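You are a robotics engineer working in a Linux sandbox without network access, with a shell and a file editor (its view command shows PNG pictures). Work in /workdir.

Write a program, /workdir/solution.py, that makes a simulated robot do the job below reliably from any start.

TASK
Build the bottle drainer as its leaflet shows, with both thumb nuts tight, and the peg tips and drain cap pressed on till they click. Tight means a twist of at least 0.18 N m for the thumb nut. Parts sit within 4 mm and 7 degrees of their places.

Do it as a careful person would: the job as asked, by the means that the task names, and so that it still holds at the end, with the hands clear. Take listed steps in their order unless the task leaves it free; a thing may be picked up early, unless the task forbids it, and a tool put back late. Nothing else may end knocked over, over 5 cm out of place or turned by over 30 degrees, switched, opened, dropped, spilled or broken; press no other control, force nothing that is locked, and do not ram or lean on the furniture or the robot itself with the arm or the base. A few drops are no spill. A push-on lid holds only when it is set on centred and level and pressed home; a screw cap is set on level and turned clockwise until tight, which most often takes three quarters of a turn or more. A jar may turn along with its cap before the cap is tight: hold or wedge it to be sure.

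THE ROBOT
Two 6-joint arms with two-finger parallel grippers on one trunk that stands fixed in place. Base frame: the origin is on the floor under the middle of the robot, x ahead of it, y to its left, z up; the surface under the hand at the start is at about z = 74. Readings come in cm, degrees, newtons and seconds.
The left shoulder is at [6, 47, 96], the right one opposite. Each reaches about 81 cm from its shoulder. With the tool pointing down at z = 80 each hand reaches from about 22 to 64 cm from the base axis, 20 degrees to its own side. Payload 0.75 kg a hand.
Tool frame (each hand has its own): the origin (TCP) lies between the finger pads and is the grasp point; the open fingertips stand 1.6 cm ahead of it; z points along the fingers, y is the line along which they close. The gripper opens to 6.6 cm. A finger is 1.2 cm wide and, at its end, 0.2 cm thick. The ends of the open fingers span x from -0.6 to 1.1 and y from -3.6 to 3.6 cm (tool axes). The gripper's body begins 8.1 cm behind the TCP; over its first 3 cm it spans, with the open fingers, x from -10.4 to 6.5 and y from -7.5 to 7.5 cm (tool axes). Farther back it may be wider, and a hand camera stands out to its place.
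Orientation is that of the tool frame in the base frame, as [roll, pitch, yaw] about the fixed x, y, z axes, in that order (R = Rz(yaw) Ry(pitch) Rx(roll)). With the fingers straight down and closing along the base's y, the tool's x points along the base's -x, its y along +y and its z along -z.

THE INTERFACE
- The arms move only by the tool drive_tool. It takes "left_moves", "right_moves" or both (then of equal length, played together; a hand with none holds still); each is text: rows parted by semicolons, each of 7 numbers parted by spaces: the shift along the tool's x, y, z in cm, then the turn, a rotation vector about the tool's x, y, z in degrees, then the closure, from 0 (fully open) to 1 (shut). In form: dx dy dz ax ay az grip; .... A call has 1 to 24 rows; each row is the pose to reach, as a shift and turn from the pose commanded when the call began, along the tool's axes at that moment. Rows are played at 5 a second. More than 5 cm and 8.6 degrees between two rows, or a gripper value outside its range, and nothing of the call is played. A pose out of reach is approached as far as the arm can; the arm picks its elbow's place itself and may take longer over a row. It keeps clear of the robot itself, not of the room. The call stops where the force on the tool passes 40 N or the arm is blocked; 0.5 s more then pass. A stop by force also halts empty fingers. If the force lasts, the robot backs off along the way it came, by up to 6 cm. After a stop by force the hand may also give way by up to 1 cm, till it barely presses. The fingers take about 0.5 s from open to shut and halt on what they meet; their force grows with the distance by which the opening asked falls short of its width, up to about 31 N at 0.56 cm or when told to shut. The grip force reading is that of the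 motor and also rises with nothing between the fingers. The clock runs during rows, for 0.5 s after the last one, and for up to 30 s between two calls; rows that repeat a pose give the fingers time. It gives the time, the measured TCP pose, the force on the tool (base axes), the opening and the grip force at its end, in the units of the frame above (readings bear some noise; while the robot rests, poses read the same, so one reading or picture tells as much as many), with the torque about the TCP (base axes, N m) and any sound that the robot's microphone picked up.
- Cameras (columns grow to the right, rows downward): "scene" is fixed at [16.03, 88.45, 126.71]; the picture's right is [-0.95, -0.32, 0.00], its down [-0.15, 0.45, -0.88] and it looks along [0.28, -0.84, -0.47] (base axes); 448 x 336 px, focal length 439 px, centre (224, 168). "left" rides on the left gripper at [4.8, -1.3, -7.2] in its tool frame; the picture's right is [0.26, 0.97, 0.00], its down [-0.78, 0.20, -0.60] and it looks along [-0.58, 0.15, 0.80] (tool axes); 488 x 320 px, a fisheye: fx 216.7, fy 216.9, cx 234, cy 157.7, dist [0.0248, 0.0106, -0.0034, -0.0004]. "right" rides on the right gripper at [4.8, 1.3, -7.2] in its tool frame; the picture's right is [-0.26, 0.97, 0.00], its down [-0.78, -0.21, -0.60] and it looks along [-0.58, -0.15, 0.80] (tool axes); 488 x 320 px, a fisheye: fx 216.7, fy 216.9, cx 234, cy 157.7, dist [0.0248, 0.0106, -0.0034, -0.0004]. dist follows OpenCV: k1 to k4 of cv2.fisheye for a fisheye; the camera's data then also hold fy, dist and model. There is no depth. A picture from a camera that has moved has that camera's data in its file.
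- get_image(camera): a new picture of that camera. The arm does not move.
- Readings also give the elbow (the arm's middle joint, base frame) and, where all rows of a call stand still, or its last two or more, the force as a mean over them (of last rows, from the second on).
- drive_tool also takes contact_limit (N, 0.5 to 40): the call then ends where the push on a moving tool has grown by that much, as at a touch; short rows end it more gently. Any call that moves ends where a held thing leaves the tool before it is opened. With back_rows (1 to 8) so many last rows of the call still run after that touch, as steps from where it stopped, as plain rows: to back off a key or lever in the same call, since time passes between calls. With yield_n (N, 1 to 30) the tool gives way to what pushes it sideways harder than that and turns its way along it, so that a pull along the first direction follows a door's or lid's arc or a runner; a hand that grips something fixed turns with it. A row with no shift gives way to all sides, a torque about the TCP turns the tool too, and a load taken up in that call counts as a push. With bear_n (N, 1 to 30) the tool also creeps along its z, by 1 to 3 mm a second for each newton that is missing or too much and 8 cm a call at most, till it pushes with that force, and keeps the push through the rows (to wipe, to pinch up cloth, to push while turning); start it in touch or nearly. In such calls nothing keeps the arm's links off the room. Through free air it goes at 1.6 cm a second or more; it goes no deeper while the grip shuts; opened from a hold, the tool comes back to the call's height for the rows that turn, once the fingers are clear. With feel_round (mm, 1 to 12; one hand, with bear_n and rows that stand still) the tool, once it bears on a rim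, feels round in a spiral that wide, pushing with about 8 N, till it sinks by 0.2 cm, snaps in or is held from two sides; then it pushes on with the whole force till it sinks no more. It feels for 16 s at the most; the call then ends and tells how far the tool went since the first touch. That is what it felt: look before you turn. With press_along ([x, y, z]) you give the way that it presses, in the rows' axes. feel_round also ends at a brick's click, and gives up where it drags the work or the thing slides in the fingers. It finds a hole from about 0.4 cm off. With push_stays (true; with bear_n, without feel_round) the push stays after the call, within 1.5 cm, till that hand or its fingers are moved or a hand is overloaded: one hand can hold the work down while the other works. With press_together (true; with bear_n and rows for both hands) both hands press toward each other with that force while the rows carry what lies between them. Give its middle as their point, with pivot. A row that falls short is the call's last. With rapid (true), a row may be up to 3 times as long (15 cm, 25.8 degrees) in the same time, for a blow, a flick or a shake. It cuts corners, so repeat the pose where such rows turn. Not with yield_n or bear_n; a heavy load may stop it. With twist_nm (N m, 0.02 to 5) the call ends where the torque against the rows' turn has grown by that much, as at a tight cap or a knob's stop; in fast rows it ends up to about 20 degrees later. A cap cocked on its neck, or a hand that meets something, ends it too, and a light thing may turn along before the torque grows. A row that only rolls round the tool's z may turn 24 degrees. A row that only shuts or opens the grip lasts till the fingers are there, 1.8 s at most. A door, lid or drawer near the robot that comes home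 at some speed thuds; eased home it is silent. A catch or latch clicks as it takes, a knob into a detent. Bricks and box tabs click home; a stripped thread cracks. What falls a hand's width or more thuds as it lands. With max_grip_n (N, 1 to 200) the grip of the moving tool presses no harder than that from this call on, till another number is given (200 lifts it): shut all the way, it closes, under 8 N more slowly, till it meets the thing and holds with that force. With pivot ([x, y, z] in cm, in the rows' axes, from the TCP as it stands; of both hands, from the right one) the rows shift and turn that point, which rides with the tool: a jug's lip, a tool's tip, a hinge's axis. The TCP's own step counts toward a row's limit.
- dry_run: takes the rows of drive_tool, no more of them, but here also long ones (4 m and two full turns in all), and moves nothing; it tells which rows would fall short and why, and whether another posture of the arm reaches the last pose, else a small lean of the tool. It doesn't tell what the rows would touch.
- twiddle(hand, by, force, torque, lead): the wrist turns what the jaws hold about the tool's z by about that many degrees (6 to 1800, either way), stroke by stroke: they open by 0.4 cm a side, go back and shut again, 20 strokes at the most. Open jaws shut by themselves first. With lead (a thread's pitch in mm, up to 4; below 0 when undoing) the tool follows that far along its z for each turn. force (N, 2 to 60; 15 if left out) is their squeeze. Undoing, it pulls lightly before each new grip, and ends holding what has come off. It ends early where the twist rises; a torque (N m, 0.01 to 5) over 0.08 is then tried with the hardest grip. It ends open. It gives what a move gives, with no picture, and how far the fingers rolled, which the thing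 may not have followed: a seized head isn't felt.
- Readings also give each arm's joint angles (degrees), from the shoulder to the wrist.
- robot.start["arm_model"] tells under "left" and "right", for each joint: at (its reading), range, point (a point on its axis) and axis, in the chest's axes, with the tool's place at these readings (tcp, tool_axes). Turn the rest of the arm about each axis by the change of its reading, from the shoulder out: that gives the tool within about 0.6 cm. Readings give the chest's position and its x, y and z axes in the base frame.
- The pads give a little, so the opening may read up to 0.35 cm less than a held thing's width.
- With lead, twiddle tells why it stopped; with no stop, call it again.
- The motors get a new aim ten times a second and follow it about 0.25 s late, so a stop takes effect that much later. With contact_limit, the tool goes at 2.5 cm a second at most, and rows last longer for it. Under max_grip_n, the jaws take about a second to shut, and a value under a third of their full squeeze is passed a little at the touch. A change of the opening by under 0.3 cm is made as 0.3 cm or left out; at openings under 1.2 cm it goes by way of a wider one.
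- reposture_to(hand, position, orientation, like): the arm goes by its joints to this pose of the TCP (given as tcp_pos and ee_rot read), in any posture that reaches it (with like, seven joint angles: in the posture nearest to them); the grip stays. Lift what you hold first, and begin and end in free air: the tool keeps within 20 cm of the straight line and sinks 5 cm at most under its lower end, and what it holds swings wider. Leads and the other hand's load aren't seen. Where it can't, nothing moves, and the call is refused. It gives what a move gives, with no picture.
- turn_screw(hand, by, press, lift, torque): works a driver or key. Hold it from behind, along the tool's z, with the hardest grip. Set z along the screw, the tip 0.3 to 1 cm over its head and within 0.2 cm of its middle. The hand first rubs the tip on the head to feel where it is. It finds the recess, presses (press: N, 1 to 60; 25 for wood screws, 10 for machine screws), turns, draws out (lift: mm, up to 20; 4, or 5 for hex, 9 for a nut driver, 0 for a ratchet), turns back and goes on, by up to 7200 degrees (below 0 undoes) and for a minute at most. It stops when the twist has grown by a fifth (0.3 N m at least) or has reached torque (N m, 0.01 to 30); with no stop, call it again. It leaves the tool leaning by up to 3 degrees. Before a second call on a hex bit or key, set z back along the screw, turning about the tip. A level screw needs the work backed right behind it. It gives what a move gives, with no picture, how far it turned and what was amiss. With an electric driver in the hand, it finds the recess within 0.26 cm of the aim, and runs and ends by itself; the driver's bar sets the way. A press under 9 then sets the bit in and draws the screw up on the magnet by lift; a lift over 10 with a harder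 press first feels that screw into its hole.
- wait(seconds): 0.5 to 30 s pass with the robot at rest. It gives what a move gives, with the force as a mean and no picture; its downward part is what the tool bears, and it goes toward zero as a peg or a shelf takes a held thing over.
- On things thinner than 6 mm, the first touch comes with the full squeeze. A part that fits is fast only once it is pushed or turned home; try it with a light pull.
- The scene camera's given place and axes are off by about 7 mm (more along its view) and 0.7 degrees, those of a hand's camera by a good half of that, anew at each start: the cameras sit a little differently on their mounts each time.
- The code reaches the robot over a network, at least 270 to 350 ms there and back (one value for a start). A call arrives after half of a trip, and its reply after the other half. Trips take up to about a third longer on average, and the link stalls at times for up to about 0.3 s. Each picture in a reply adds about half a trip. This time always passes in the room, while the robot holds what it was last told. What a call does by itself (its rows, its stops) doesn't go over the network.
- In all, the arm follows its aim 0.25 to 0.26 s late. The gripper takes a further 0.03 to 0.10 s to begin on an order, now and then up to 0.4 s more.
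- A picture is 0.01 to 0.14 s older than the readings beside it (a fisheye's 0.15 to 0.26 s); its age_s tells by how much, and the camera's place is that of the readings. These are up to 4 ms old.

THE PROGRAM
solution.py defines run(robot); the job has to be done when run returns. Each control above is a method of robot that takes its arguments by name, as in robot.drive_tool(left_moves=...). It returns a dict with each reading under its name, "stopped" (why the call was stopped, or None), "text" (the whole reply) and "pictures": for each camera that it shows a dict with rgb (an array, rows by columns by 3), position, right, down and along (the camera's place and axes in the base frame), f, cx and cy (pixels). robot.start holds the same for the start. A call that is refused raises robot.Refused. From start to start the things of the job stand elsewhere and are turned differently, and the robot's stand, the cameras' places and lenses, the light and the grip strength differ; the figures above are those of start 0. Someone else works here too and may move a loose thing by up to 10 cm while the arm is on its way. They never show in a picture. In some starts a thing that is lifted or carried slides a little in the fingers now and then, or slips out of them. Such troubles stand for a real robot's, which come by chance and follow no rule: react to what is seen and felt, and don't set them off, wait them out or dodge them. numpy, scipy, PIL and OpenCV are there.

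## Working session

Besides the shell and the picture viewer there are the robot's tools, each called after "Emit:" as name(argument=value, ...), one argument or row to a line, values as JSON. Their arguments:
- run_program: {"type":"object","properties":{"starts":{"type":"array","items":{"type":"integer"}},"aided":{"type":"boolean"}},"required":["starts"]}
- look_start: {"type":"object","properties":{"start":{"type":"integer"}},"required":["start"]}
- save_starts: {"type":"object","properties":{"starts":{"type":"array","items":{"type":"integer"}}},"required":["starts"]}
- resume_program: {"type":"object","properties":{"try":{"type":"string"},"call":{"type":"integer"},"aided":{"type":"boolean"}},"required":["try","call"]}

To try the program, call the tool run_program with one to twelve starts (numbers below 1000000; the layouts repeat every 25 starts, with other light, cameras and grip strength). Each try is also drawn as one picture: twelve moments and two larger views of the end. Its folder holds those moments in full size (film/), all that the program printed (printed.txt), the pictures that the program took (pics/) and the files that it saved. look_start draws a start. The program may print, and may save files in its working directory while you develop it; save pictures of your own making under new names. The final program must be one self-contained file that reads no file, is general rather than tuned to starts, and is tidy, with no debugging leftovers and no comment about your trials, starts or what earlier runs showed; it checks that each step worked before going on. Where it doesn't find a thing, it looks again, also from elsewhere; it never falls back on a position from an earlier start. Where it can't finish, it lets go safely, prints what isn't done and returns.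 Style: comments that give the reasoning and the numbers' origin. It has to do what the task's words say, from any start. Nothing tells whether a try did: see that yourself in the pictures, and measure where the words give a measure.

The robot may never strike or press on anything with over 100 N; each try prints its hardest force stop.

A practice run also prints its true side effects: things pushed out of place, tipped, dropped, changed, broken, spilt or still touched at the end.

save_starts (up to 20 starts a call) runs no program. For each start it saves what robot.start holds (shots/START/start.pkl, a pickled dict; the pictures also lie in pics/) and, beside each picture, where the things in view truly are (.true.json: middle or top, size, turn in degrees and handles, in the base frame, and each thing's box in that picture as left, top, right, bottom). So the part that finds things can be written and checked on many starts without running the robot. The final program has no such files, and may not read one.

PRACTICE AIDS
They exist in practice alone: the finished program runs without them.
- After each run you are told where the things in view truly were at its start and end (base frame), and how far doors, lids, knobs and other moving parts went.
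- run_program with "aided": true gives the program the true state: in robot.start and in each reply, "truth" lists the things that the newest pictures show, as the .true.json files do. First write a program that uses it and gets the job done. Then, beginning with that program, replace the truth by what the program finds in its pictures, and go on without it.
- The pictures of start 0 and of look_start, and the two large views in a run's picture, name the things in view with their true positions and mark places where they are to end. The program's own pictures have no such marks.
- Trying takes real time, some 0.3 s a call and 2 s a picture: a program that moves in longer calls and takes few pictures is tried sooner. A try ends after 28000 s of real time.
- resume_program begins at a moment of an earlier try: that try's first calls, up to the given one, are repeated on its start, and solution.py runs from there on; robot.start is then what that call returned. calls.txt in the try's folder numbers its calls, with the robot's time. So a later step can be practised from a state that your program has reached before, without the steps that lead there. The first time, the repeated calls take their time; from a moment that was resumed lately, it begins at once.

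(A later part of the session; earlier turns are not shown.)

```bash
cd /workdir; cat src/k_fit.py
```

```text
# ---------------------------------------------------------------- fitting parts

RESTS_ON = {BAR: POST, NUT: POST, DIVIDER: BOX, TIP: PEG}
CLICKING = CAP, TIP
TWIST = 0.25  # N m: the 0.18 that the task asks for, and a margin for the arm's rough sense of torque
KNOB = HANDLING[NUT].widths[0]
THREAD = 6 * 360 + 20  # a nut is down after six turns of 1 mm, and 20 degrees more give the twist asked for
NOTCH = 4  # degrees between the poses of a stroke; on a seated nut each of them adds about 0.04 N m


def feet(kind):
    """The points with which a part enters its seat."""
    return np.outer({BAR: (-12, 12), HOOP: (-3.75, 3.75)}.get(kind, 0), EX)


def leeway(kind):
    """How far over its place a part counts as set in: the task's 4 mm, and for a nut its thread besides."""
    return 1.0 if kind is NUT else 0.4


class Fitter(Hands):
    """Puts the part in a hand in its place on the base."""

    def tool_at(self, arm, place, height):
        """The tool pose that holds the part at a height over its place."""
        return shift(height * EZ) @ self.scene.base.pose @ place @ inv(arm.grasp)

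    @staticmethod
    def height(arm, place):
        return arm.part()[2, 3] - TABLE - place[2, 3]

    def bearers(self, kind, place):
        return [thing for foot in feet(kind) for thing in self.scene.fitted(RESTS_ON.get(kind), place @ shift(foot))]

    def anchor(self, picture, arm, place):
        """Whether a picture shows where a seat is: by the base, or by the parts that bear the seat.

        These have play in their own sockets, so the camera's pose is changed till they appear just in their places.
        """
        kind, goal, sighted = arm.held.kind, self.scene.base.pose @ place, picture.share > 0.42
        if not (bearers := self.bearers(kind, place)):
            return sighted
        seat = Kind('seat', RESTS_ON[kind].colour, 360,
                    [piece for thing in bearers for piece in thing.kind.solid.at(inv(goal) @ thing.pose)])
        cover, size = Solid(self.scene.pieces(bearers) + kind.solid.at(arm.part())), 0.12 if sighted else 0.3
        T, share, _ = fit_thing(seat, goal, [picture], (size, size, size / 2, 0.4, 0.4, 0.4), None, cover, 0.3)
        picture.note = '%.2f:%.2f' % (share, norm((T - goal)[:3, 3]))  # DEV
        if share > sure(seat):
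            picture.camera = goal @ inv(T) @ picture.camera
        return sighted or share > sure(seat)

    def sight_in(self, arm, place):
        """Measure with both hands' cameras how the part in the hand stands to its seat, and take that as its grasp."""
        kind, pictures = arm.held.kind, [self.snap(arm)]
        if not self.anchor(pictures[0], arm, place):  # then it tells only how the part lies in the fingers
            T, share = self.fit_held(arm, [pictures.pop()], 1.0)[:2]
            arm.grasp = inv(arm.tool()) @ T if share > sure(kind) else arm.grasp
        busy = arm.pieces(arm.solve(self.tool_at(arm, place, 0)))
        points = np.concatenate([apply(shift(-depth * EZ) @ arm.part(), feet(kind)) for depth in (0.4, 0.8)])
        for _ in range(3):
            pictures.append(self.observe(self.other(arm), points, pictures, busy, but=[arm.held]))
            self.settle(pictures)
            anchored = [picture for picture in pictures if self.anchor(picture, arm, place)]
            T, share, doubt, pivot = self.fit_held(arm, anchored, 0.3)
            lever = (apply(pivot @ NUDGES @ inv(pivot) @ T, feet(kind)) - apply(T, feet(kind)))[..., :2] / 1e-3
            unsure = np.sqrt(np.einsum('ifk,ij,jfk->f', lever, doubt, lever).max())
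            trace('sight', kind, pictures, T, *[p.note for p in pictures if hasattr(p, 'note')], len(anchored), 'share', share, 'unsure %.3f' % unsure, 'off', six(inv(pivot) @ T @ inv(arm.part()) @ pivot))  # DEV
            if len(anchored) > 1 and share > sure(kind) and unsure < 0.05 * len(anchored):
                break
        if not anchored:
            raise Failed('the seat of the %s was not seen' % kind.name)
        arm.grasp = inv(arm.tool()) @ T

    def enter(self, arm, place):
        """Lower the part till it has entered its seat, and look anew whenever it lands beside it; gives the seat."""
        kind = arm.held.kind
        entry = HANDLING[kind].entry
        for scatter in (0, 0, 0.15, 0.2):  # the same views would repeat an error of theirs, so later aims scatter
            arm.slide(self.tool_at(arm, place, entry + 1), 0.4, rest=2)
            self.sight_in(arm, place)
            seat = shift(apply(turn('z', self.dice.uniform(0, 360)), scatter * EX)) @ place
            q = arm.solve(self.tool_at(arm, seat, np.array([[0], [entry + 0.5]])))
            if arm.slack(q).min() < -4 or self.clearance(arm, q, self.obstacles(), arm.width).min() < -0.4:
                raise Failed('the %s has shifted too far in the fingers' % kind.name)
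            # The arm is so soft that going 1.3 cm against a rim takes only about 6 N.
            offs = []  # DEV
            for height in (entry + 0.55, entry + 0.25, max(entry - 1.3, 0)):
                arm.creep(self.tool_at(arm, seat, height), 0.18, arm.grasp[:3, 3])
                offs.append((arm.part() - self.scene.base.pose @ seat)[:3, 3] - entry * EZ)  # DEV
            off = (arm.part() - self.scene.base.pose @ seat)[:3, 3]
            say('in', off, 'entry', entry, *offs[:2])  # DEV
            if off[2] < entry - 0.3 * min(entry, 2) and norm(off[:2]) < 0.8:
                return seat
        raise Failed('the %s did not enter its seat' % kind.name)

    def press(self, arm, seat, force):
        """Push the part straight down with a force; with none, take the strain off."""
        here = arm.solve(self.tool_at(arm, seat, self.height(arm, seat) + (-0.1 if force else 0.05)))
        arm.follow([here + arm.strain(arm.part()[:3, 3], -force * EZ)], rest=2)
        say('press', force, six(inv(self.scene.base.pose @ seat) @ arm.part())[:3]) if force else 0  # DEV

    def click_on(self, arm, seat):
        """Press a push fit ever harder, a little past the 24 N that the stiffest takes, till it is heard to click."""
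        for force in range(8, 29, 4):
            self.press(arm, seat, force)
            if arm.clicks:
                break
        self.press(arm, seat, 0)
        if not arm.clicks:
            raise Failed('the %s did not click' % arm.held.kind.name)

    def push_in(self, arm, seat):
        """Push a part to the bottom of its seat. If the hand cants it there, opening the fingers sets it straight."""
        arm.creep(self.tool_at(arm, seat, 0), 0.25, arm.grasp[:3, 3])
        self.press(arm, seat, 7)
        if self.height(arm, seat) > 0.15:
            self.press(arm, seat, 0)
            arm.jaws(arm.leg.width + AJAR)
            arm.jaws(0)
            if arm.width > arm.leg.width - 0.4:
                self.press(arm, seat, 14)
        self.press(arm, seat, 0)

    def is_seated(self, thing, pictures):
        self.settle(pictures)
        T, share, _ = fit_thing(thing.kind, thing.pose, pictures, SEATED_SIZES, None, Solid(self.scene.pieces([thing])), 0.3)
        trace('done', thing.kind, pictures[-2:], T, 'share', share, six(inv(thing.pose) @ T)[:3], 'true', true_off(thing, self.scene.base.pose))  # DEV
        return share > sure(thing.kind) and (T - thing.pose)[2, 3] < leeway(thing.kind)

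    def confirm(self, thing):
        """See that a part sits in its place, in doubt from more sides; if it does not, it counts as loose again."""
        pictures = [self.snap(arm) for arm in self.arms]
        if not self.is_seated(thing, pictures):
            points = apply(thing.pose, np.outer((0.5, 1), thing.kind.height * EZ))
            for arm in self.arms:
                pictures.append(self.observe(arm, points, pictures, but=[thing]))
            if not self.is_seated(thing, pictures):
                thing.place = None
                raise Failed('the %s does not sit in its place' % thing.kind.name)

    def insert(self, thing, arm, place):
        kind, scene = thing.kind, self.scene
        self.last_place = apply(scene.base.pose, place[:3, 3])
        q = arm.solve(self.tool_at(arm, place, np.r_[0, HANDLING[kind].entry + np.arange(2, 4.6, 0.5)][:, None]))
        good = (arm.slack(q) > 1) & (self.clearance(arm, q, self.obstacles(), arm.width) > 0.3) | (np.arange(len(q)) < 2)
        above = q[good.cumprod().sum() - 1]
        self.make_room(arm, [q[0], above], arm.width + AJAR, kind, arm.grasp)
        self.travel(arm, above)
        arm.clicks = 0
        try:
            seat = self.enter(arm, place)
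            if kind in CLICKING:
                self.click_on(arm, seat)
            elif kind is not NUT:
                self.push_in(arm, seat)
        except Failed:
            arm.slide(arm.tool(above), 0.4)
            raise
        finally:
            self.base_touched()
        scene.mount(thing, place)
        self.let_go(arm, thing)
        if kind not in CLICKING and kind is not NUT:  # a nut is looked at before every stroke
            self.confirm(thing)

    def stroke(self, nut):
        """The arm, and the tool poses in the nut's frame, for the longest clockwise stroke with little lean."""
        solid, best = self.obstacles(but=[nut]), (-np.inf,)
        for arm, (lean, grasp) in product(self.arms, zip(LEANS, HANDLING[NUT].grasps)):
            tools = turn('z', -np.arange(0, 720, NOTCH)) @ grasp
            q = arm.solve(nut.pose @ tools)
            good = (arm.slack(q) > 4) & (abs(np.gradient(q, axis=0)).max(1) < 3 * NOTCH)
            if good.any():
                good[good] = self.clearance(arm, q[good], solid, KNOB + AJAR) > 0.1
            runs = ndimage.label(good)[0]
            longest = tools[good & (runs == np.bincount(runs, good).argmax())][:300 // NOTCH]
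            if len(longest) > 4:
                best = max(best, (NOTCH * len(longest) - abs(lean), arm, longest), key=lambda choice: choice[0])
        if len(best) == 1:
            raise Failed('no hand can turn the thumb nut')
        return best[1:]

    @staticmethod
    def twist_along(arm, q, idle, needed, stride):
        """Make a stroke, or as much of it as leads to two readings in a row of the needed twist; gives the notches made.

        The joints' friction reads as up to 0.25 N m, but it is much the same in every stroke. So the idle readings
        tell what to take off: those of a first stroke with open fingers, and all in which the nut ran freely.
        """
        k, twists = 0, [0]
        while k < len(q) - 1 and min(twists[-2:]) < needed:
            stride = int(np.clip((needed + 0.04 - twists[-1]) / 0.04, 1, min(2 * stride, 6, len(q) - 1 - k)))
            arm.glide(q[k + 1:k + stride + 1])
            k += stride
            reading = arm.work(q[k - 1], q[k]) / np.radians(NOTCH)
            twists.append(reading - np.median([value for at, value in idle if abs(at - k) < 6]) if arm.closure == 1 else 0)
            if twists[-1] < 0.06:
                idle.append((k, reading))
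        say('twists', np.array(twists[1:]), arm.width)  # DEV
        return k, min(twists[-2:]) >= needed

    def tighten(self, nut):
        """Turn a nut down stroke by stroke, looking at it before each.

        A leaning hand also pushes the nut sideways, which can read like a twist. So the twist counts only once the
        whole thread has been run down, or when it has stopped five strokes in a row near their start.
        """
        arm, tools = self.stroke(nut)
        self.last_place = planned_at = nut.pose[:3, 3]
        self.travel(self.other(arm), self.home(self.other(arm)))
        arm.jaws(KNOB + WIDE, rows=0)
        over = self.stand_off(arm, shift(0.5 * EZ) @ nut.pose @ tools[0], self.obstacles(), KNOB + WIDE)
        self.travel(arm, arm.solve(over), rest=2)
        idle, stalls, off = [], 0, np.zeros(2)
        while nut.turned < THREAD + 900:
            self.base_touched()
            picture = self.snap(arm)
            guess = shift(*off, max(THREAD - nut.turned, 0) / 3600) @ nut.pose
            T, share, _ = fit_thing(NUT, guess, [picture], (0.3, 0.3, 0.1, 0, 0, 0), slip=0.5)
            trace('nut', NUT, [picture], T, share, (T - nut.pose)[:3, 3], nut.turned, nut.pose[:2, 3])  # DEV
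            if share < sure(NUT) and not nut.turned:
                self.confirm(nut)
            if share < sure(NUT) or norm(T[:2, 3] - planned_at[:2]) > 1.5:
                raise Failed('the thumb nut is not where it was')
            off = (T - nut.pose)[:2, 3]
            down = shift(*off, 0) @ nut.pose  # the hand aims at the seated nut, and so leans on it lightly
            if not idle:
                arm.slide(shift(1.5 * EZ) @ T @ tools[0], 0.7, rest=1)
            arm.creep((T + down) / 2 @ tools[0], 0.3)
            if idle:
                arm.grip(NUT, KNOB)
            needed = TWIST if nut.turned < THREAD + 150 else 0.2  # weak fingers may slip short of the margin
            k, stalled = self.twist_along(arm, arm.solve(down @ tools), idle, needed, 1 if stalls else 3)
            nut.turned += NOTCH * k * (arm.closure == 1)
            stalls = stalled * (1 + stalls * (NOTCH * k < 45))
            if stalls >= (1 if nut.turned >= THREAD else 5):
                say('TIGHT', nut.turned, stalls)  # DEV
                arm.grasp = inv(tools[k])
                self.base_touched()
                return self.let_go(arm, nut)
            arm.jaws(KNOB + AJAR)
            arm.glide(arm.solve(shift(0.3 * EZ) @ down @ tools[k::-1]), rest=2)
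        raise Failed('the thumb nut did not get tight')
```

```bash
cd /workdir; cat src/l_job.py
```

```text
# ---------------------------------------------------------------- the job

class Job(Fitter):
    """The leaflet's steps in their order, each tried again from a new look if it fails."""
    ATTEMPTS = 5

    def __init__(self, robot):
        super().__init__(robot)
        self.chosen_stand = None  # the base's pose when it was last found fit to work on
        self.undone = []

    def look_again(self, near):
        """Look round a point from several sides, then over the whole mat, till every part is accounted for."""
        scene, pictures = self.scene, []
        self.base_touched()
        close = [(*(near[:2] + off), roll) for off, roll in (((-7, 0), 0), ((3, 7), 70), ((3, -7), -70))]
        for wide in (False, True):
            for arm in self.arms:
                if not arm.held:
                    whole = [(*(scene.mat[:2, 3] + (x, arm.sign * y)), arm.sign * roll) for x, y, roll in (
                        (-12, 8, 90), (-12, 32, 60), (12, 30, 60), (12, 8, 10), (-14, 12, 0), (-6, 32, -20), (6, 18, -90))]
                    arm.jaws(OPENING, rows=0)
                    pictures += [self.snap(arm, searching=True) for view in (whole if wide else close)
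                                 if self.look_down(arm, *view)]
                    self.travel(arm, self.home(arm))
            self.settle(pictures)
            keep((pictures, scene, near), 'look%d.pkl' % SPY.n)  # DEV
            scene.review(pictures, near)
            scene.survey(pictures)
            say('looked again', near, [kind.name for kind in ORDER if scene.lacks(kind)])  # DEV
            if not any(map(scene.lacks, ORDER)):
                return

    def withdraw(self, arm):
        """Bring an arm home after any trouble, with its part if it still has it."""
        arm.play(np.zeros((2, 6)))
        if (thing := arm.held) and (arm.width < 0.15 or arm.closure < 1):  # it has slipped out, or was let go
            self.last_place, arm.held = arm.part()[:3, 3], None
            if thing.pose is None and not self.other(arm).held:
                thing.pose = thing.origin
                self.scene.things.remove(thing)
                self.scene.missing.append(thing)
        if span(arm.goal, self.home(arm)) > 3:
            if not arm.held and arm.closure == 1:
                arm.jaws(arm.width + AJAR)
            try:
                self.travel(arm, self.home(arm))
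            except Failed:
                arm.slide(self.stand_off(arm, arm.tool(), self.obstacles(arm), arm.width), 0.8)
                self.travel(arm, self.home(arm))

    def recover(self, let_go):
        """Bring both hands up and clear, and find out how things lie where the trouble was."""
        for arm in self.arms:
            self.withdraw(arm)
        for arm in self.arms:
            if arm.held and let_go:
                self.put_away(arm)
        if self.last_place is not None:
            self.look_again(self.last_place)

    def insist(self, step, *arguments):
        """Try a step till it works, and tell whether it did. A part that has failed twice is set down and taken anew."""
        for attempt in range(self.ATTEMPTS):
            self.whim = 0.5 * attempt
            try:
                if attempt:
                    self.recover(attempt > 1 and any(arm.held and arm.held.holder is None for arm in self.arms))
                step(*arguments)
                return True
            except (Failed, self.robot.Refused) as trouble:
                print('Trying again:' if attempt + 1 < self.ATTEMPTS else 'Giving up:', trouble)
                troubled(self, step, trouble)  # DEV
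        return False

    def set_up(self):
        """Have the base where the hands reach it well, and the small parts where the rail will not cut them off."""
        self.slide_base()
        self.chosen_stand = self.scene.base.pose

    def fit(self, kind, place):
        """Fit the part of a kind that is in a hand or already in this seat, or else the easiest to bring."""
        scene = self.scene
        held = [arm.held for arm in self.arms if arm.held]
        if not held and displacement(self.chosen_stand, scene.base.pose) > 3:
            self.set_up()
        goal = scene.base.pose @ place
        loose = [thing for thing in scene.of(kind) if thing.place is None and thing not in held]
        there = [thing for thing in loose if norm((thing.pose - goal)[:2, 3]) < 0.6]
        if there and (there[0].pose - goal)[2, 3] < leeway(kind) and kind not in CLICKING:
            scene.mount(there[0], place)
        if not scene.fitted(kind, place):
            if held and held[0].kind is not kind:
                raise Failed('a hand still holds the %s' % held[0].kind.name)
            if not held + loose:
                raise Failed('no %s was found' % kind.name)
            routes = {thing: self.route(thing, goal, HANDLING[kind].entry + 2) for thing in held or there or loose}
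            thing = min(routes, key=lambda each: routes[each][0])
            say('=====', kind.name, legs_text(routes[thing][1]), routes[thing][0])  # DEV
            leg = self.fetch(thing, routes[thing][1])
            self.insert(thing, leg.arm, place @ inv(goal) @ leg.end)
        if kind is NUT:
            self.tighten(*scene.fitted(kind, place))

    def inspect(self):
        """Look at the finished work from both sides, and bring the hands clear."""
        middle, pictures = self.scene.base.pose[:2, 3], []
        for arm in self.arms:
            arm.jaws(OPENING, rows=0)
            pictures += [self.snap(arm, searching=True) for x, y, roll in ((-8, 8, 0), (4, 14, 70), (4, -2, -70))
                         if self.look_down(arm, *(middle + (x, arm.sign * y)), arm.sign * roll, 20, height=104)]
            self.travel(arm, self.home(arm))
        self.undone += ['a %s was not seen in its place at the end' % thing.kind.name
                        for thing in self.scene.built()[1:] if not self.is_seated(thing, pictures)]

    def build(self):
        scene = self.scene
        self.chosen_stand = scene.base.pose
        if any(map(scene.lacks, ORDER)):
            self.insist(self.look_again, scene.base.pose[:3, 3])
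        self.insist(self.set_up)
        for kind in ORDER:
            if kind is POST:
                self.insist(self.bring_forward)
            # The far places first, so that the arm need not reach over the parts that it has fitted.
            side = np.mean([thing.origin[1, 3] for thing in scene.of(kind)] or [0])
            shoulder = self.arms[int(side < 0)].shoulder
            for place in sorted(HANDLING[kind].places, key=lambda T: -norm(apply(scene.base.pose, T[:3, 3]) - shoulder)):
                borne = kind not in RESTS_ON or len(self.bearers(kind, place)) == len(feet(kind))
                if not (borne and self.insist(self.fit, kind, place)):
                    self.undone.append('a %s is not %s' % (kind.name, 'tight' if kind is NUT else 'fitted'))
                    if not self.insist(self.recover, True):
                        raise Failed('the hands could not be freed, so all from the %s on is left undone' % kind.name)
        self.insist(self.inspect)


def run(robot):
    job = Job(robot)
    try:
        if not job.insist(job.survey):
            raise Failed('the kit was not found, so nothing is built')
        job.build()
    except Failed as trouble:
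        job.undone.append(str(trouble))
    print('Not done: ' + '; '.join(job.undone) if job.undone else 'The bottle drainer is built.')
```

```bash
cd /workdir; cat src/a_geom.py src/b_arm.py
```

```text
from collections import namedtuple
from functools import lru_cache, partial
from itertools import product

import cv2
import numpy as np
from scipy import ndimage
from scipy.spatial.transform import Rotation

TABLE = 74.0  # from the robot's description; the calibration makes this plane the table
EX, EY, EZ = np.eye(3)
inv = np.linalg.inv


class Failed(Exception):
    """A step did not work; the caller may try it another way."""


# ---------------------------------------------------------------- geometry
# Lengths are in cm, angles in degrees. A pose is a 4 x 4 matrix; most helpers also take stacks of them.

def norm(v):
    return np.sqrt(np.einsum('...i,...i', v, v))


def unit(v):
    return v / (norm(v)[..., None] + 1e-12)


def wrap(angle, period=360):
    return (angle + period / 2) % period - period / 2


def heading(v):
    return np.degrees(np.arctan2(v[..., 1], v[..., 0]))


def between(a, b):
    return np.degrees(np.arccos(np.clip((unit(a) * unit(b)).sum(-1), -1, 1)))


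def shift(*v):
    """The pose that only shifts, by one vector or by its three components."""
    v = np.asarray(v[0], float) if len(v) == 1 else np.stack(np.broadcast_arrays(*v), -1)
    T = np.tile(np.eye(4), v.shape[:-1] + (1, 1))
    T[..., :3, 3] = v
    return T


def turn(axis, angle):
    """The pose that only turns, about 'x', 'y' or 'z'."""
    i, j = {'x': (1, 2), 'y': (2, 0), 'z': (0, 1)}[axis]
    c, s = np.cos(np.radians(angle)), np.sin(np.radians(angle))
    T = np.tile(np.eye(4), np.shape(angle) + (1, 1))
    T[..., i, i], T[..., i, j], T[..., j, i], T[..., j, j] = c, -s, s, c
    return T


def pose(v):
    """The pose for six numbers: a shift and a rotation vector."""
    v = np.asarray(v, float)
    T = shift(v[..., :3])
    T[..., :3, :3] = Rotation.from_rotvec(np.radians(v[..., 3:]).reshape(-1, 3)).as_matrix().reshape(
        v.shape[:-1] + (3, 3))
    return T


def six(T):
    """The six numbers of a pose."""
    w = Rotation.from_matrix(T[..., :3, :3].reshape(-1, 3, 3)).as_rotvec(degrees=True)
    return np.concatenate([T[..., :3, 3], w.reshape(T.shape[:-2] + (3,))], -1)


def apply(T, points):
    """Points (n x 3) carried by a pose, or by each pose of a stack."""
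    points = np.asarray(points, float)
    if points.ndim == 1:
        return T[..., :3, :3] @ points + T[..., :3, 3]
    return points @ np.swapaxes(T[..., :3, :3], -1, -2) + T[..., None, :3, 3]


def flat(x, y, yaw=0, height=0):
    """An upright pose on or over the table."""
    return shift(x, y, TABLE + height) @ turn('z', yaw)


def attitude(tilt, azimuth, roll):
    """The tool leaning from straight down towards an azimuth; without roll its camera is on the near side."""
    return turn('z', azimuth) @ turn('y', 180 - tilt) @ turn('z', roll)


def grid(*axes):
    """All combinations of the given values, one array for each axis."""
    return [a.ravel() for a in np.meshgrid(*axes, indexing='ij')]
# ---------------------------------------------------------------- the arms
# Link lengths and joint ranges are those of robot.start["arm_model"], the ranges less a margin. The elbow
# keeps away from the stretched arm (11 degrees) and the wrist from the straight one, where it would spin.
UPPER_ARM, FOREARM, HAND_LENGTH = np.array([5.955, 0, 30.0]), 30.0, 19.97
JOINT_LOW, JOINT_HIGH = np.array([-100, -60, 33, -168, 11, -170]), np.array([100, 69, 150, 168, 122, 170])
OPENING = 6.6
# A joint at rest is off its command by a sag, per unit of load(), and by its friction against the way it
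# last went; beyond the motor the link bends a little more. All three were measured on these arms (degrees).
SAG = np.array([0, 1.3, 0.42, 0.3, 0.3, 0])
FRICTION = np.array([0.14, 1.08, 0.38, 0.1, 0.22, 0.2])
FLEX = np.array([0, 0.1, 0.45, 0.2, 0, 0])
STIFFNESS = np.array([370, 370, 370, 300, 300, 100])  # N cm for each degree off the command, from pushes on the table
LEVERS = np.array([1.1, 1.1, 0.7, 0.4, 0.45, 0.25])  # about the cm that a degree of each joint moves the hand


def span(a, b):
    return norm((a - b) * LEVERS)


def spaced(path, rows):
    """One set of angles for each row along a path, given how many rows each of its stretches should take."""
    rows = np.r_[0, np.cumsum(rows + 1e-6)]
    at = np.linspace(0, rows[-1], int(rows[-1]) + 2)[1:]
    return np.stack([np.interp(at, rows, angles) for angles in path.T], -1)


def links(q):
    """Elbow, wrist and tool poses from the shoulder, for joint angles q."""
    q = np.moveaxis(np.asarray(q, float), -1, 0)
    elbow = turn('z', q[0]) @ turn('y', q[1]) @ shift(UPPER_ARM)
    wrist = elbow @ turn('y', q[2]) @ shift(FOREARM * EZ) @ turn('z', q[3])
    return elbow, wrist, wrist @ turn('y', q[4]) @ turn('z', q[5]) @ shift(HAND_LENGTH * EZ)


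def joints(T):
    """Joint angles (elbow up, wrist bent forward) for a tool pose from the shoulder; stretched if too far."""
    w = T[..., :3, 3] - HAND_LENGTH * T[..., :3, 2]
    upper, crook = norm(UPPER_ARM), np.arctan2(UPPER_ARM[0], UPPER_ARM[2])
    bend = np.arccos(np.clip((norm(w) ** 2 - upper ** 2 - FOREARM ** 2) / (2 * upper * FOREARM), -1, 0.975))
    lift = (np.arctan2(norm(w[..., :2]), w[..., 2])
            - np.arctan2(FOREARM * np.sin(bend), upper + FOREARM * np.cos(bend)))
    W = turn('y', -np.degrees(lift + bend)) @ turn('z', -heading(w)) @ T
    return np.degrees(np.stack([
        np.arctan2(w[..., 1], w[..., 0]), lift - crook, bend + crook, np.arctan2(W[..., 1, 2], W[..., 0, 2]),
        np.arccos(np.clip(W[..., 2, 2], -1, 1)), np.arctan2(W[..., 2, 1], -W[..., 2, 0])], -1))


def load(q):
    """The share of its greatest weight torque that each joint bears, with the mass at the links' middles."""
    elbow, wrist, tool = links(q)
    e, w = elbow[..., :3, 3], wrist[..., :3, 3]
    hand = 8 * tool[..., :3, 2]

    def torque(lever, axis):
        return (np.cross(lever, -EZ) * axis).sum(-1)

    none = np.zeros(e.shape[:-1])
    return np.stack([none, torque(0.87 * e + 1.35 * w + hand, elbow[..., :3, 1]) / 80,
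                     torque(1.35 * (w - e) + hand, elbow[..., :3, 1]) / 40,
                     torque(hand, wrist[..., :3, 2]) / 8, torque(hand, wrist[..., :3, 1]) / 8, none], -1)


@lru_cache
def hand(sign, width):
    """The hand's shape and the balls that fill it, as the other hand's camera shows it; the body has 0.6 cm to spare."""
    fingers = [block(half, (outer - inner) / 2, low, high, shift(0, side * (width + inner + outer) / 2, 0))
               for side in (-1, 1)
               for low, high, half, inner, outer in ((0.6, 1.7, 0.9, 0, 0.55), (-0.7, 0.6, 1.3, 0, 1.2),
                                                     (-2.5, -0.7, 1.9, 0.1, 1.9), (-5, -2.5, 2.8, 0.3, 2.7),
                                                     (-8, -5, 3.1, 0.4, 3.1))]
    solid = Solid(fingers + [block(2.7, 8.6, -11.4, -7.4), block(2.6, 1.6, -10, -6.8, shift(5.1, -1.3 * sign, 0)),
                             block(5.5, 3.5, -15, -9.5, shift(-7.3, 0, 0)), rod(4, -24, -10)])
    return solid, solid.balls(0.25)


class Arm:
    """One arm. Joint angles are the motors'; tool() and solve() turn them into true poses and back."""

    def __init__(self, robot, side):
        self.robot, self.side = robot, side
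        self.sign = s = 1 if side == 'left' else -1
        self.shoulder = np.array([6, 47 * s, 96.0])
        self.signs = np.array([-s, 1, 1, -s, 1, -s])  # the left arm reads three joints the other way round
        # The camera's mount as described; errors are six joint offsets, then the mount's and the shoulder's.
        self.mount = shift(4.8, -1.3 * s, -7.2)
        self.mount[:3, :3] = Rotation.from_matrix(
            [[0.256 * s, -0.776, -0.577], [0.967, 0.206 * s, 0.153 * s], [0, -0.597, 0.802]]).as_matrix()
        self.errors = np.zeros(18)
        self.gains = np.ones(3)  # the camera's white balance
        self.closure = 0.0
        self.clicks = 0
        self.held = self.grasp = self.leg = None  # the thing in the hand, its pose there, and the plan it was taken by
        self.read(robot.start)
        self.aim = None  # the commanded angles; unknown at the start and after a stop
        self.goal = self.q  # the angles that the command is meant to bring about
        self.way = np.zeros(6)

    def read(self, reply):
        self.reply = reply
        T = shift(np.array(reply[self.side + '_tcp_pos']) - self.shoulder)
        T[:3, :3] = Rotation.from_euler('xyz', reply[self.side + '_ee_rot'], degrees=True).as_matrix()
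        self.q = joints(T)  # finer than the joint readings, which are rounded to 0.1 degrees
        self.clicks += any(sound in line for line in reply.get('text', '').split('\n') if line.startswith('heard')
                           for sound in ('snap', 'click'))
        self.width = reply[self.side + '_width']

    def tool(self, q=None, errors=None):
        q = self.q if q is None else q
        e = self.errors if errors is None else errors
        return shift(self.shoulder) @ pose(e[..., 12:]) @ links(q + e[..., :6] + FLEX * load(q))[2]

    def eye(self, errors=None):
        """The camera's pose in the tool frame."""
        return self.mount @ pose((self.errors if errors is None else errors)[..., 6:12])

    def solve(self, T):
        q = joints(inv(shift(self.shoulder) @ pose(self.errors[12:])) @ T) - self.errors[:6]
        return q - FLEX * load(q)

    def slack(self, q):
        """How far the nearest joint is from the end of its range; below zero the pose is out of reach.

        So is a pose with the hand, as the motors read it, within 1.3 cm of the trunk: the robot does not go there.
        """
        balls = hand(self.sign, OPENING)[1]
        balls = balls[balls[:, 3] > 1.5]
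        gap = TRUNK.distance(apply(links(q)[2], balls[:, :3]) + self.shoulder, 4.0, balls[:, 3]).min(-1)
        return np.minimum(np.minimum(q - JOINT_LOW, JOINT_HIGH - q).min(-1), 20 * (gap - 1.3))

    def balls(self, q, width, kind=None, grasp=None):
        """Centres and radii of balls over hand, forearm and a held part, for a stack of angles."""
        elbow, wrist, tool = shift(self.shoulder) @ pose(self.errors[12:]) @ links(q + self.errors[:6] + FLEX * load(q))
        own = hand(self.sign, round(min(width, OPENING), 1))[1]
        centres = [apply(tool, own[:, :3]), np.linspace(elbow[:, :3, 3], wrist[:, :3, 3], 7, axis=1)]
        radii = [own[:, 3], np.full(7, 5.0)]
        if kind is not None:
            centres.append(apply(tool @ grasp, kind.balls[:, :3]))
            radii.append(kind.balls[:, 3])
        return np.concatenate(centres, 1), np.concatenate(radii)

    def pieces(self, q=None):
        """Hand and forearm as pieces of a solid."""
        q = self.q if q is None else q
        _, wrist, tool = links(q + self.errors[:6])
        T = self.tool(q)
        return (hand(self.sign, round(self.width, 1))[0].at(T) + [rod(4.5, -FOREARM - 4, 3, T @ inv(tool) @ wrist)])

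    def reposture(self, q):
        """Command angles outright, which makes the command known again."""
        T = links(q)[2]
        self.read(self.robot.reposture_to(
            hand=self.side, position=(T[:3, 3] + self.shoulder).tolist(),
            orientation=Rotation.from_matrix(T[:3, :3]).as_euler('xyz', degrees=True).tolist(),
            like=np.insert(q * self.signs, 2, 0).tolist()))
        self.aim = q

    def play(self, rows, **options):
        """Play rows of six numbers; tells whether they ran to their end."""
        text = '; '.join(' '.join('%.4f' % x for x in [*row, self.closure]) for row in rows)
        self.read(self.robot.drive_tool(**{self.side + '_moves': text}, **options))
        short = self.reply['stopped'] or 'out of reach' in self.reply['text']
        if short:
            self.aim, self.goal = None, self.q
        return not short

    def send(self, aims, **options):
        """Play commanded angles as rows, with rows put in between where a step is too long for one."""
        if self.aim is None:
            self.reposture(self.q - SAG * load(self.q))
        rows = [self.aim]
        for aim in aims:
            T = links(np.linspace(rows[-1], aim, 9))[2]
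            step = six(inv(T[:-1]) @ T[1:]) * 8
            count = int(max(norm(step[:, :3]).max() / 4.8, norm(step[:, 3:]).max() / 8.3)) + 1
            rows += list(np.linspace(rows[-1], aim, count + 1)[1:])
        for part in np.array_split(rows[1:], (len(rows) - 2) // 24 + 1):
            if not self.play(six(inv(links(self.aim)[2]) @ links(part)[2]), **options):
                return False
            self.aim = part[-1]
        return True

    def lead(self, path):
        """The commands that make the joints follow a path: ahead of it by their sag and friction."""
        aims = []
        for q, sag in zip(path, SAG * load(np.array(path))):
            # A joint's lead swings over within 0.1 degrees of travel, so that a resting joint is left alone.
            self.way = np.clip(self.way + (q - self.goal) / 0.05, -1, 1)
            aims.append(q - sag + FRICTION * self.way)
            self.goal = q
        return aims

    def follow(self, path, rest=0):
        """Move along joint angles and rest for some rows."""
        if not self.send(self.lead(list(path) + [path[-1]] * rest)):
            raise Failed('the %s arm was stopped: %s' % (self.side, self.reply['stopped'] or 'out of reach'))

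    def glide(self, path, rest=0):
        """Follow joint angles at an even, low speed of the joints: a hurried arm strays by a cm and more."""
        path = np.array([self.goal, *path])
        self.follow(spaced(path, span(path[1:], path[:-1]) / 2.05), rest)

    def line(self, goal, step, start=None):
        """Joint angles along the straight line to a tool pose, step cm (or four times as many degrees) apart."""
        start = self.tool(self.goal) if start is None else start
        whole = six(inv(start) @ goal)
        count = int(max(norm(whole[:3]), norm(whole[3:]) / 4) / step) + 1
        return self.solve(start @ pose(np.linspace(0, 1, count + 1)[1:, None] * whole))

    def slide(self, goal, step=1.0, rest=0):
        self.follow(self.line(goal, step), rest)

    def creep(self, goal, step, point=(0, 0, 0)):
        """Slide on in free air, allowing for how far a point of the tool is now off where it should be."""
        miss = apply(self.tool(self.goal), point) - apply(self.tool(), point)
        self.slide(shift(np.clip(miss * (0.6, 0.6, 1), -0.5, 0.5)) @ goal, step, rest=1)  # sideways, part of it is jitter

    def jaws(self, width, rows=2):
        """Open or shut the fingers where the hand stands, or with no rows as it next moves."""
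        self.closure = float(np.clip(1 - width / OPENING, 0, 1))
        if rows:
            self.play(np.zeros((rows, 6)))

    def grip(self, kind, width):
        """Shut the fingers on a thing of known width; the pads make it read about 0.1 cm less."""
        self.jaws(0)
        if abs(self.width - width + 0.1) > 0.3:
            raise Failed('the %s was not gripped' % kind.name)

    def strain(self, point, force):
        """The offsets of the command with which the joints put just this force on a point.

        A command that merely lay deeper would push sideways as hard as down, since the arm is not equally
        stiff in all directions.
        """
        T = self.tool(self.q + np.eye(6) * 0.01) @ inv(self.tool())
        return (apply(T, point) - point) @ force / np.radians(0.01) / STIFFNESS

    def work(self, start, end):
        """The work (N m) of a small move between two sets of angles, against the force and torque now read."""
        a, b = links([start, end])[2]
        force, torque = (self.reply[self.side + name] for name in ('_wrist_force', '_wrist_torque'))
        return -((b - a)[:3, 3] @ force / 100 + np.radians(six(b @ inv(a))[3:]) @ torque)

    def part(self):
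        """The pose of the part in the hand."""
        return self.tool() @ self.grasp
```

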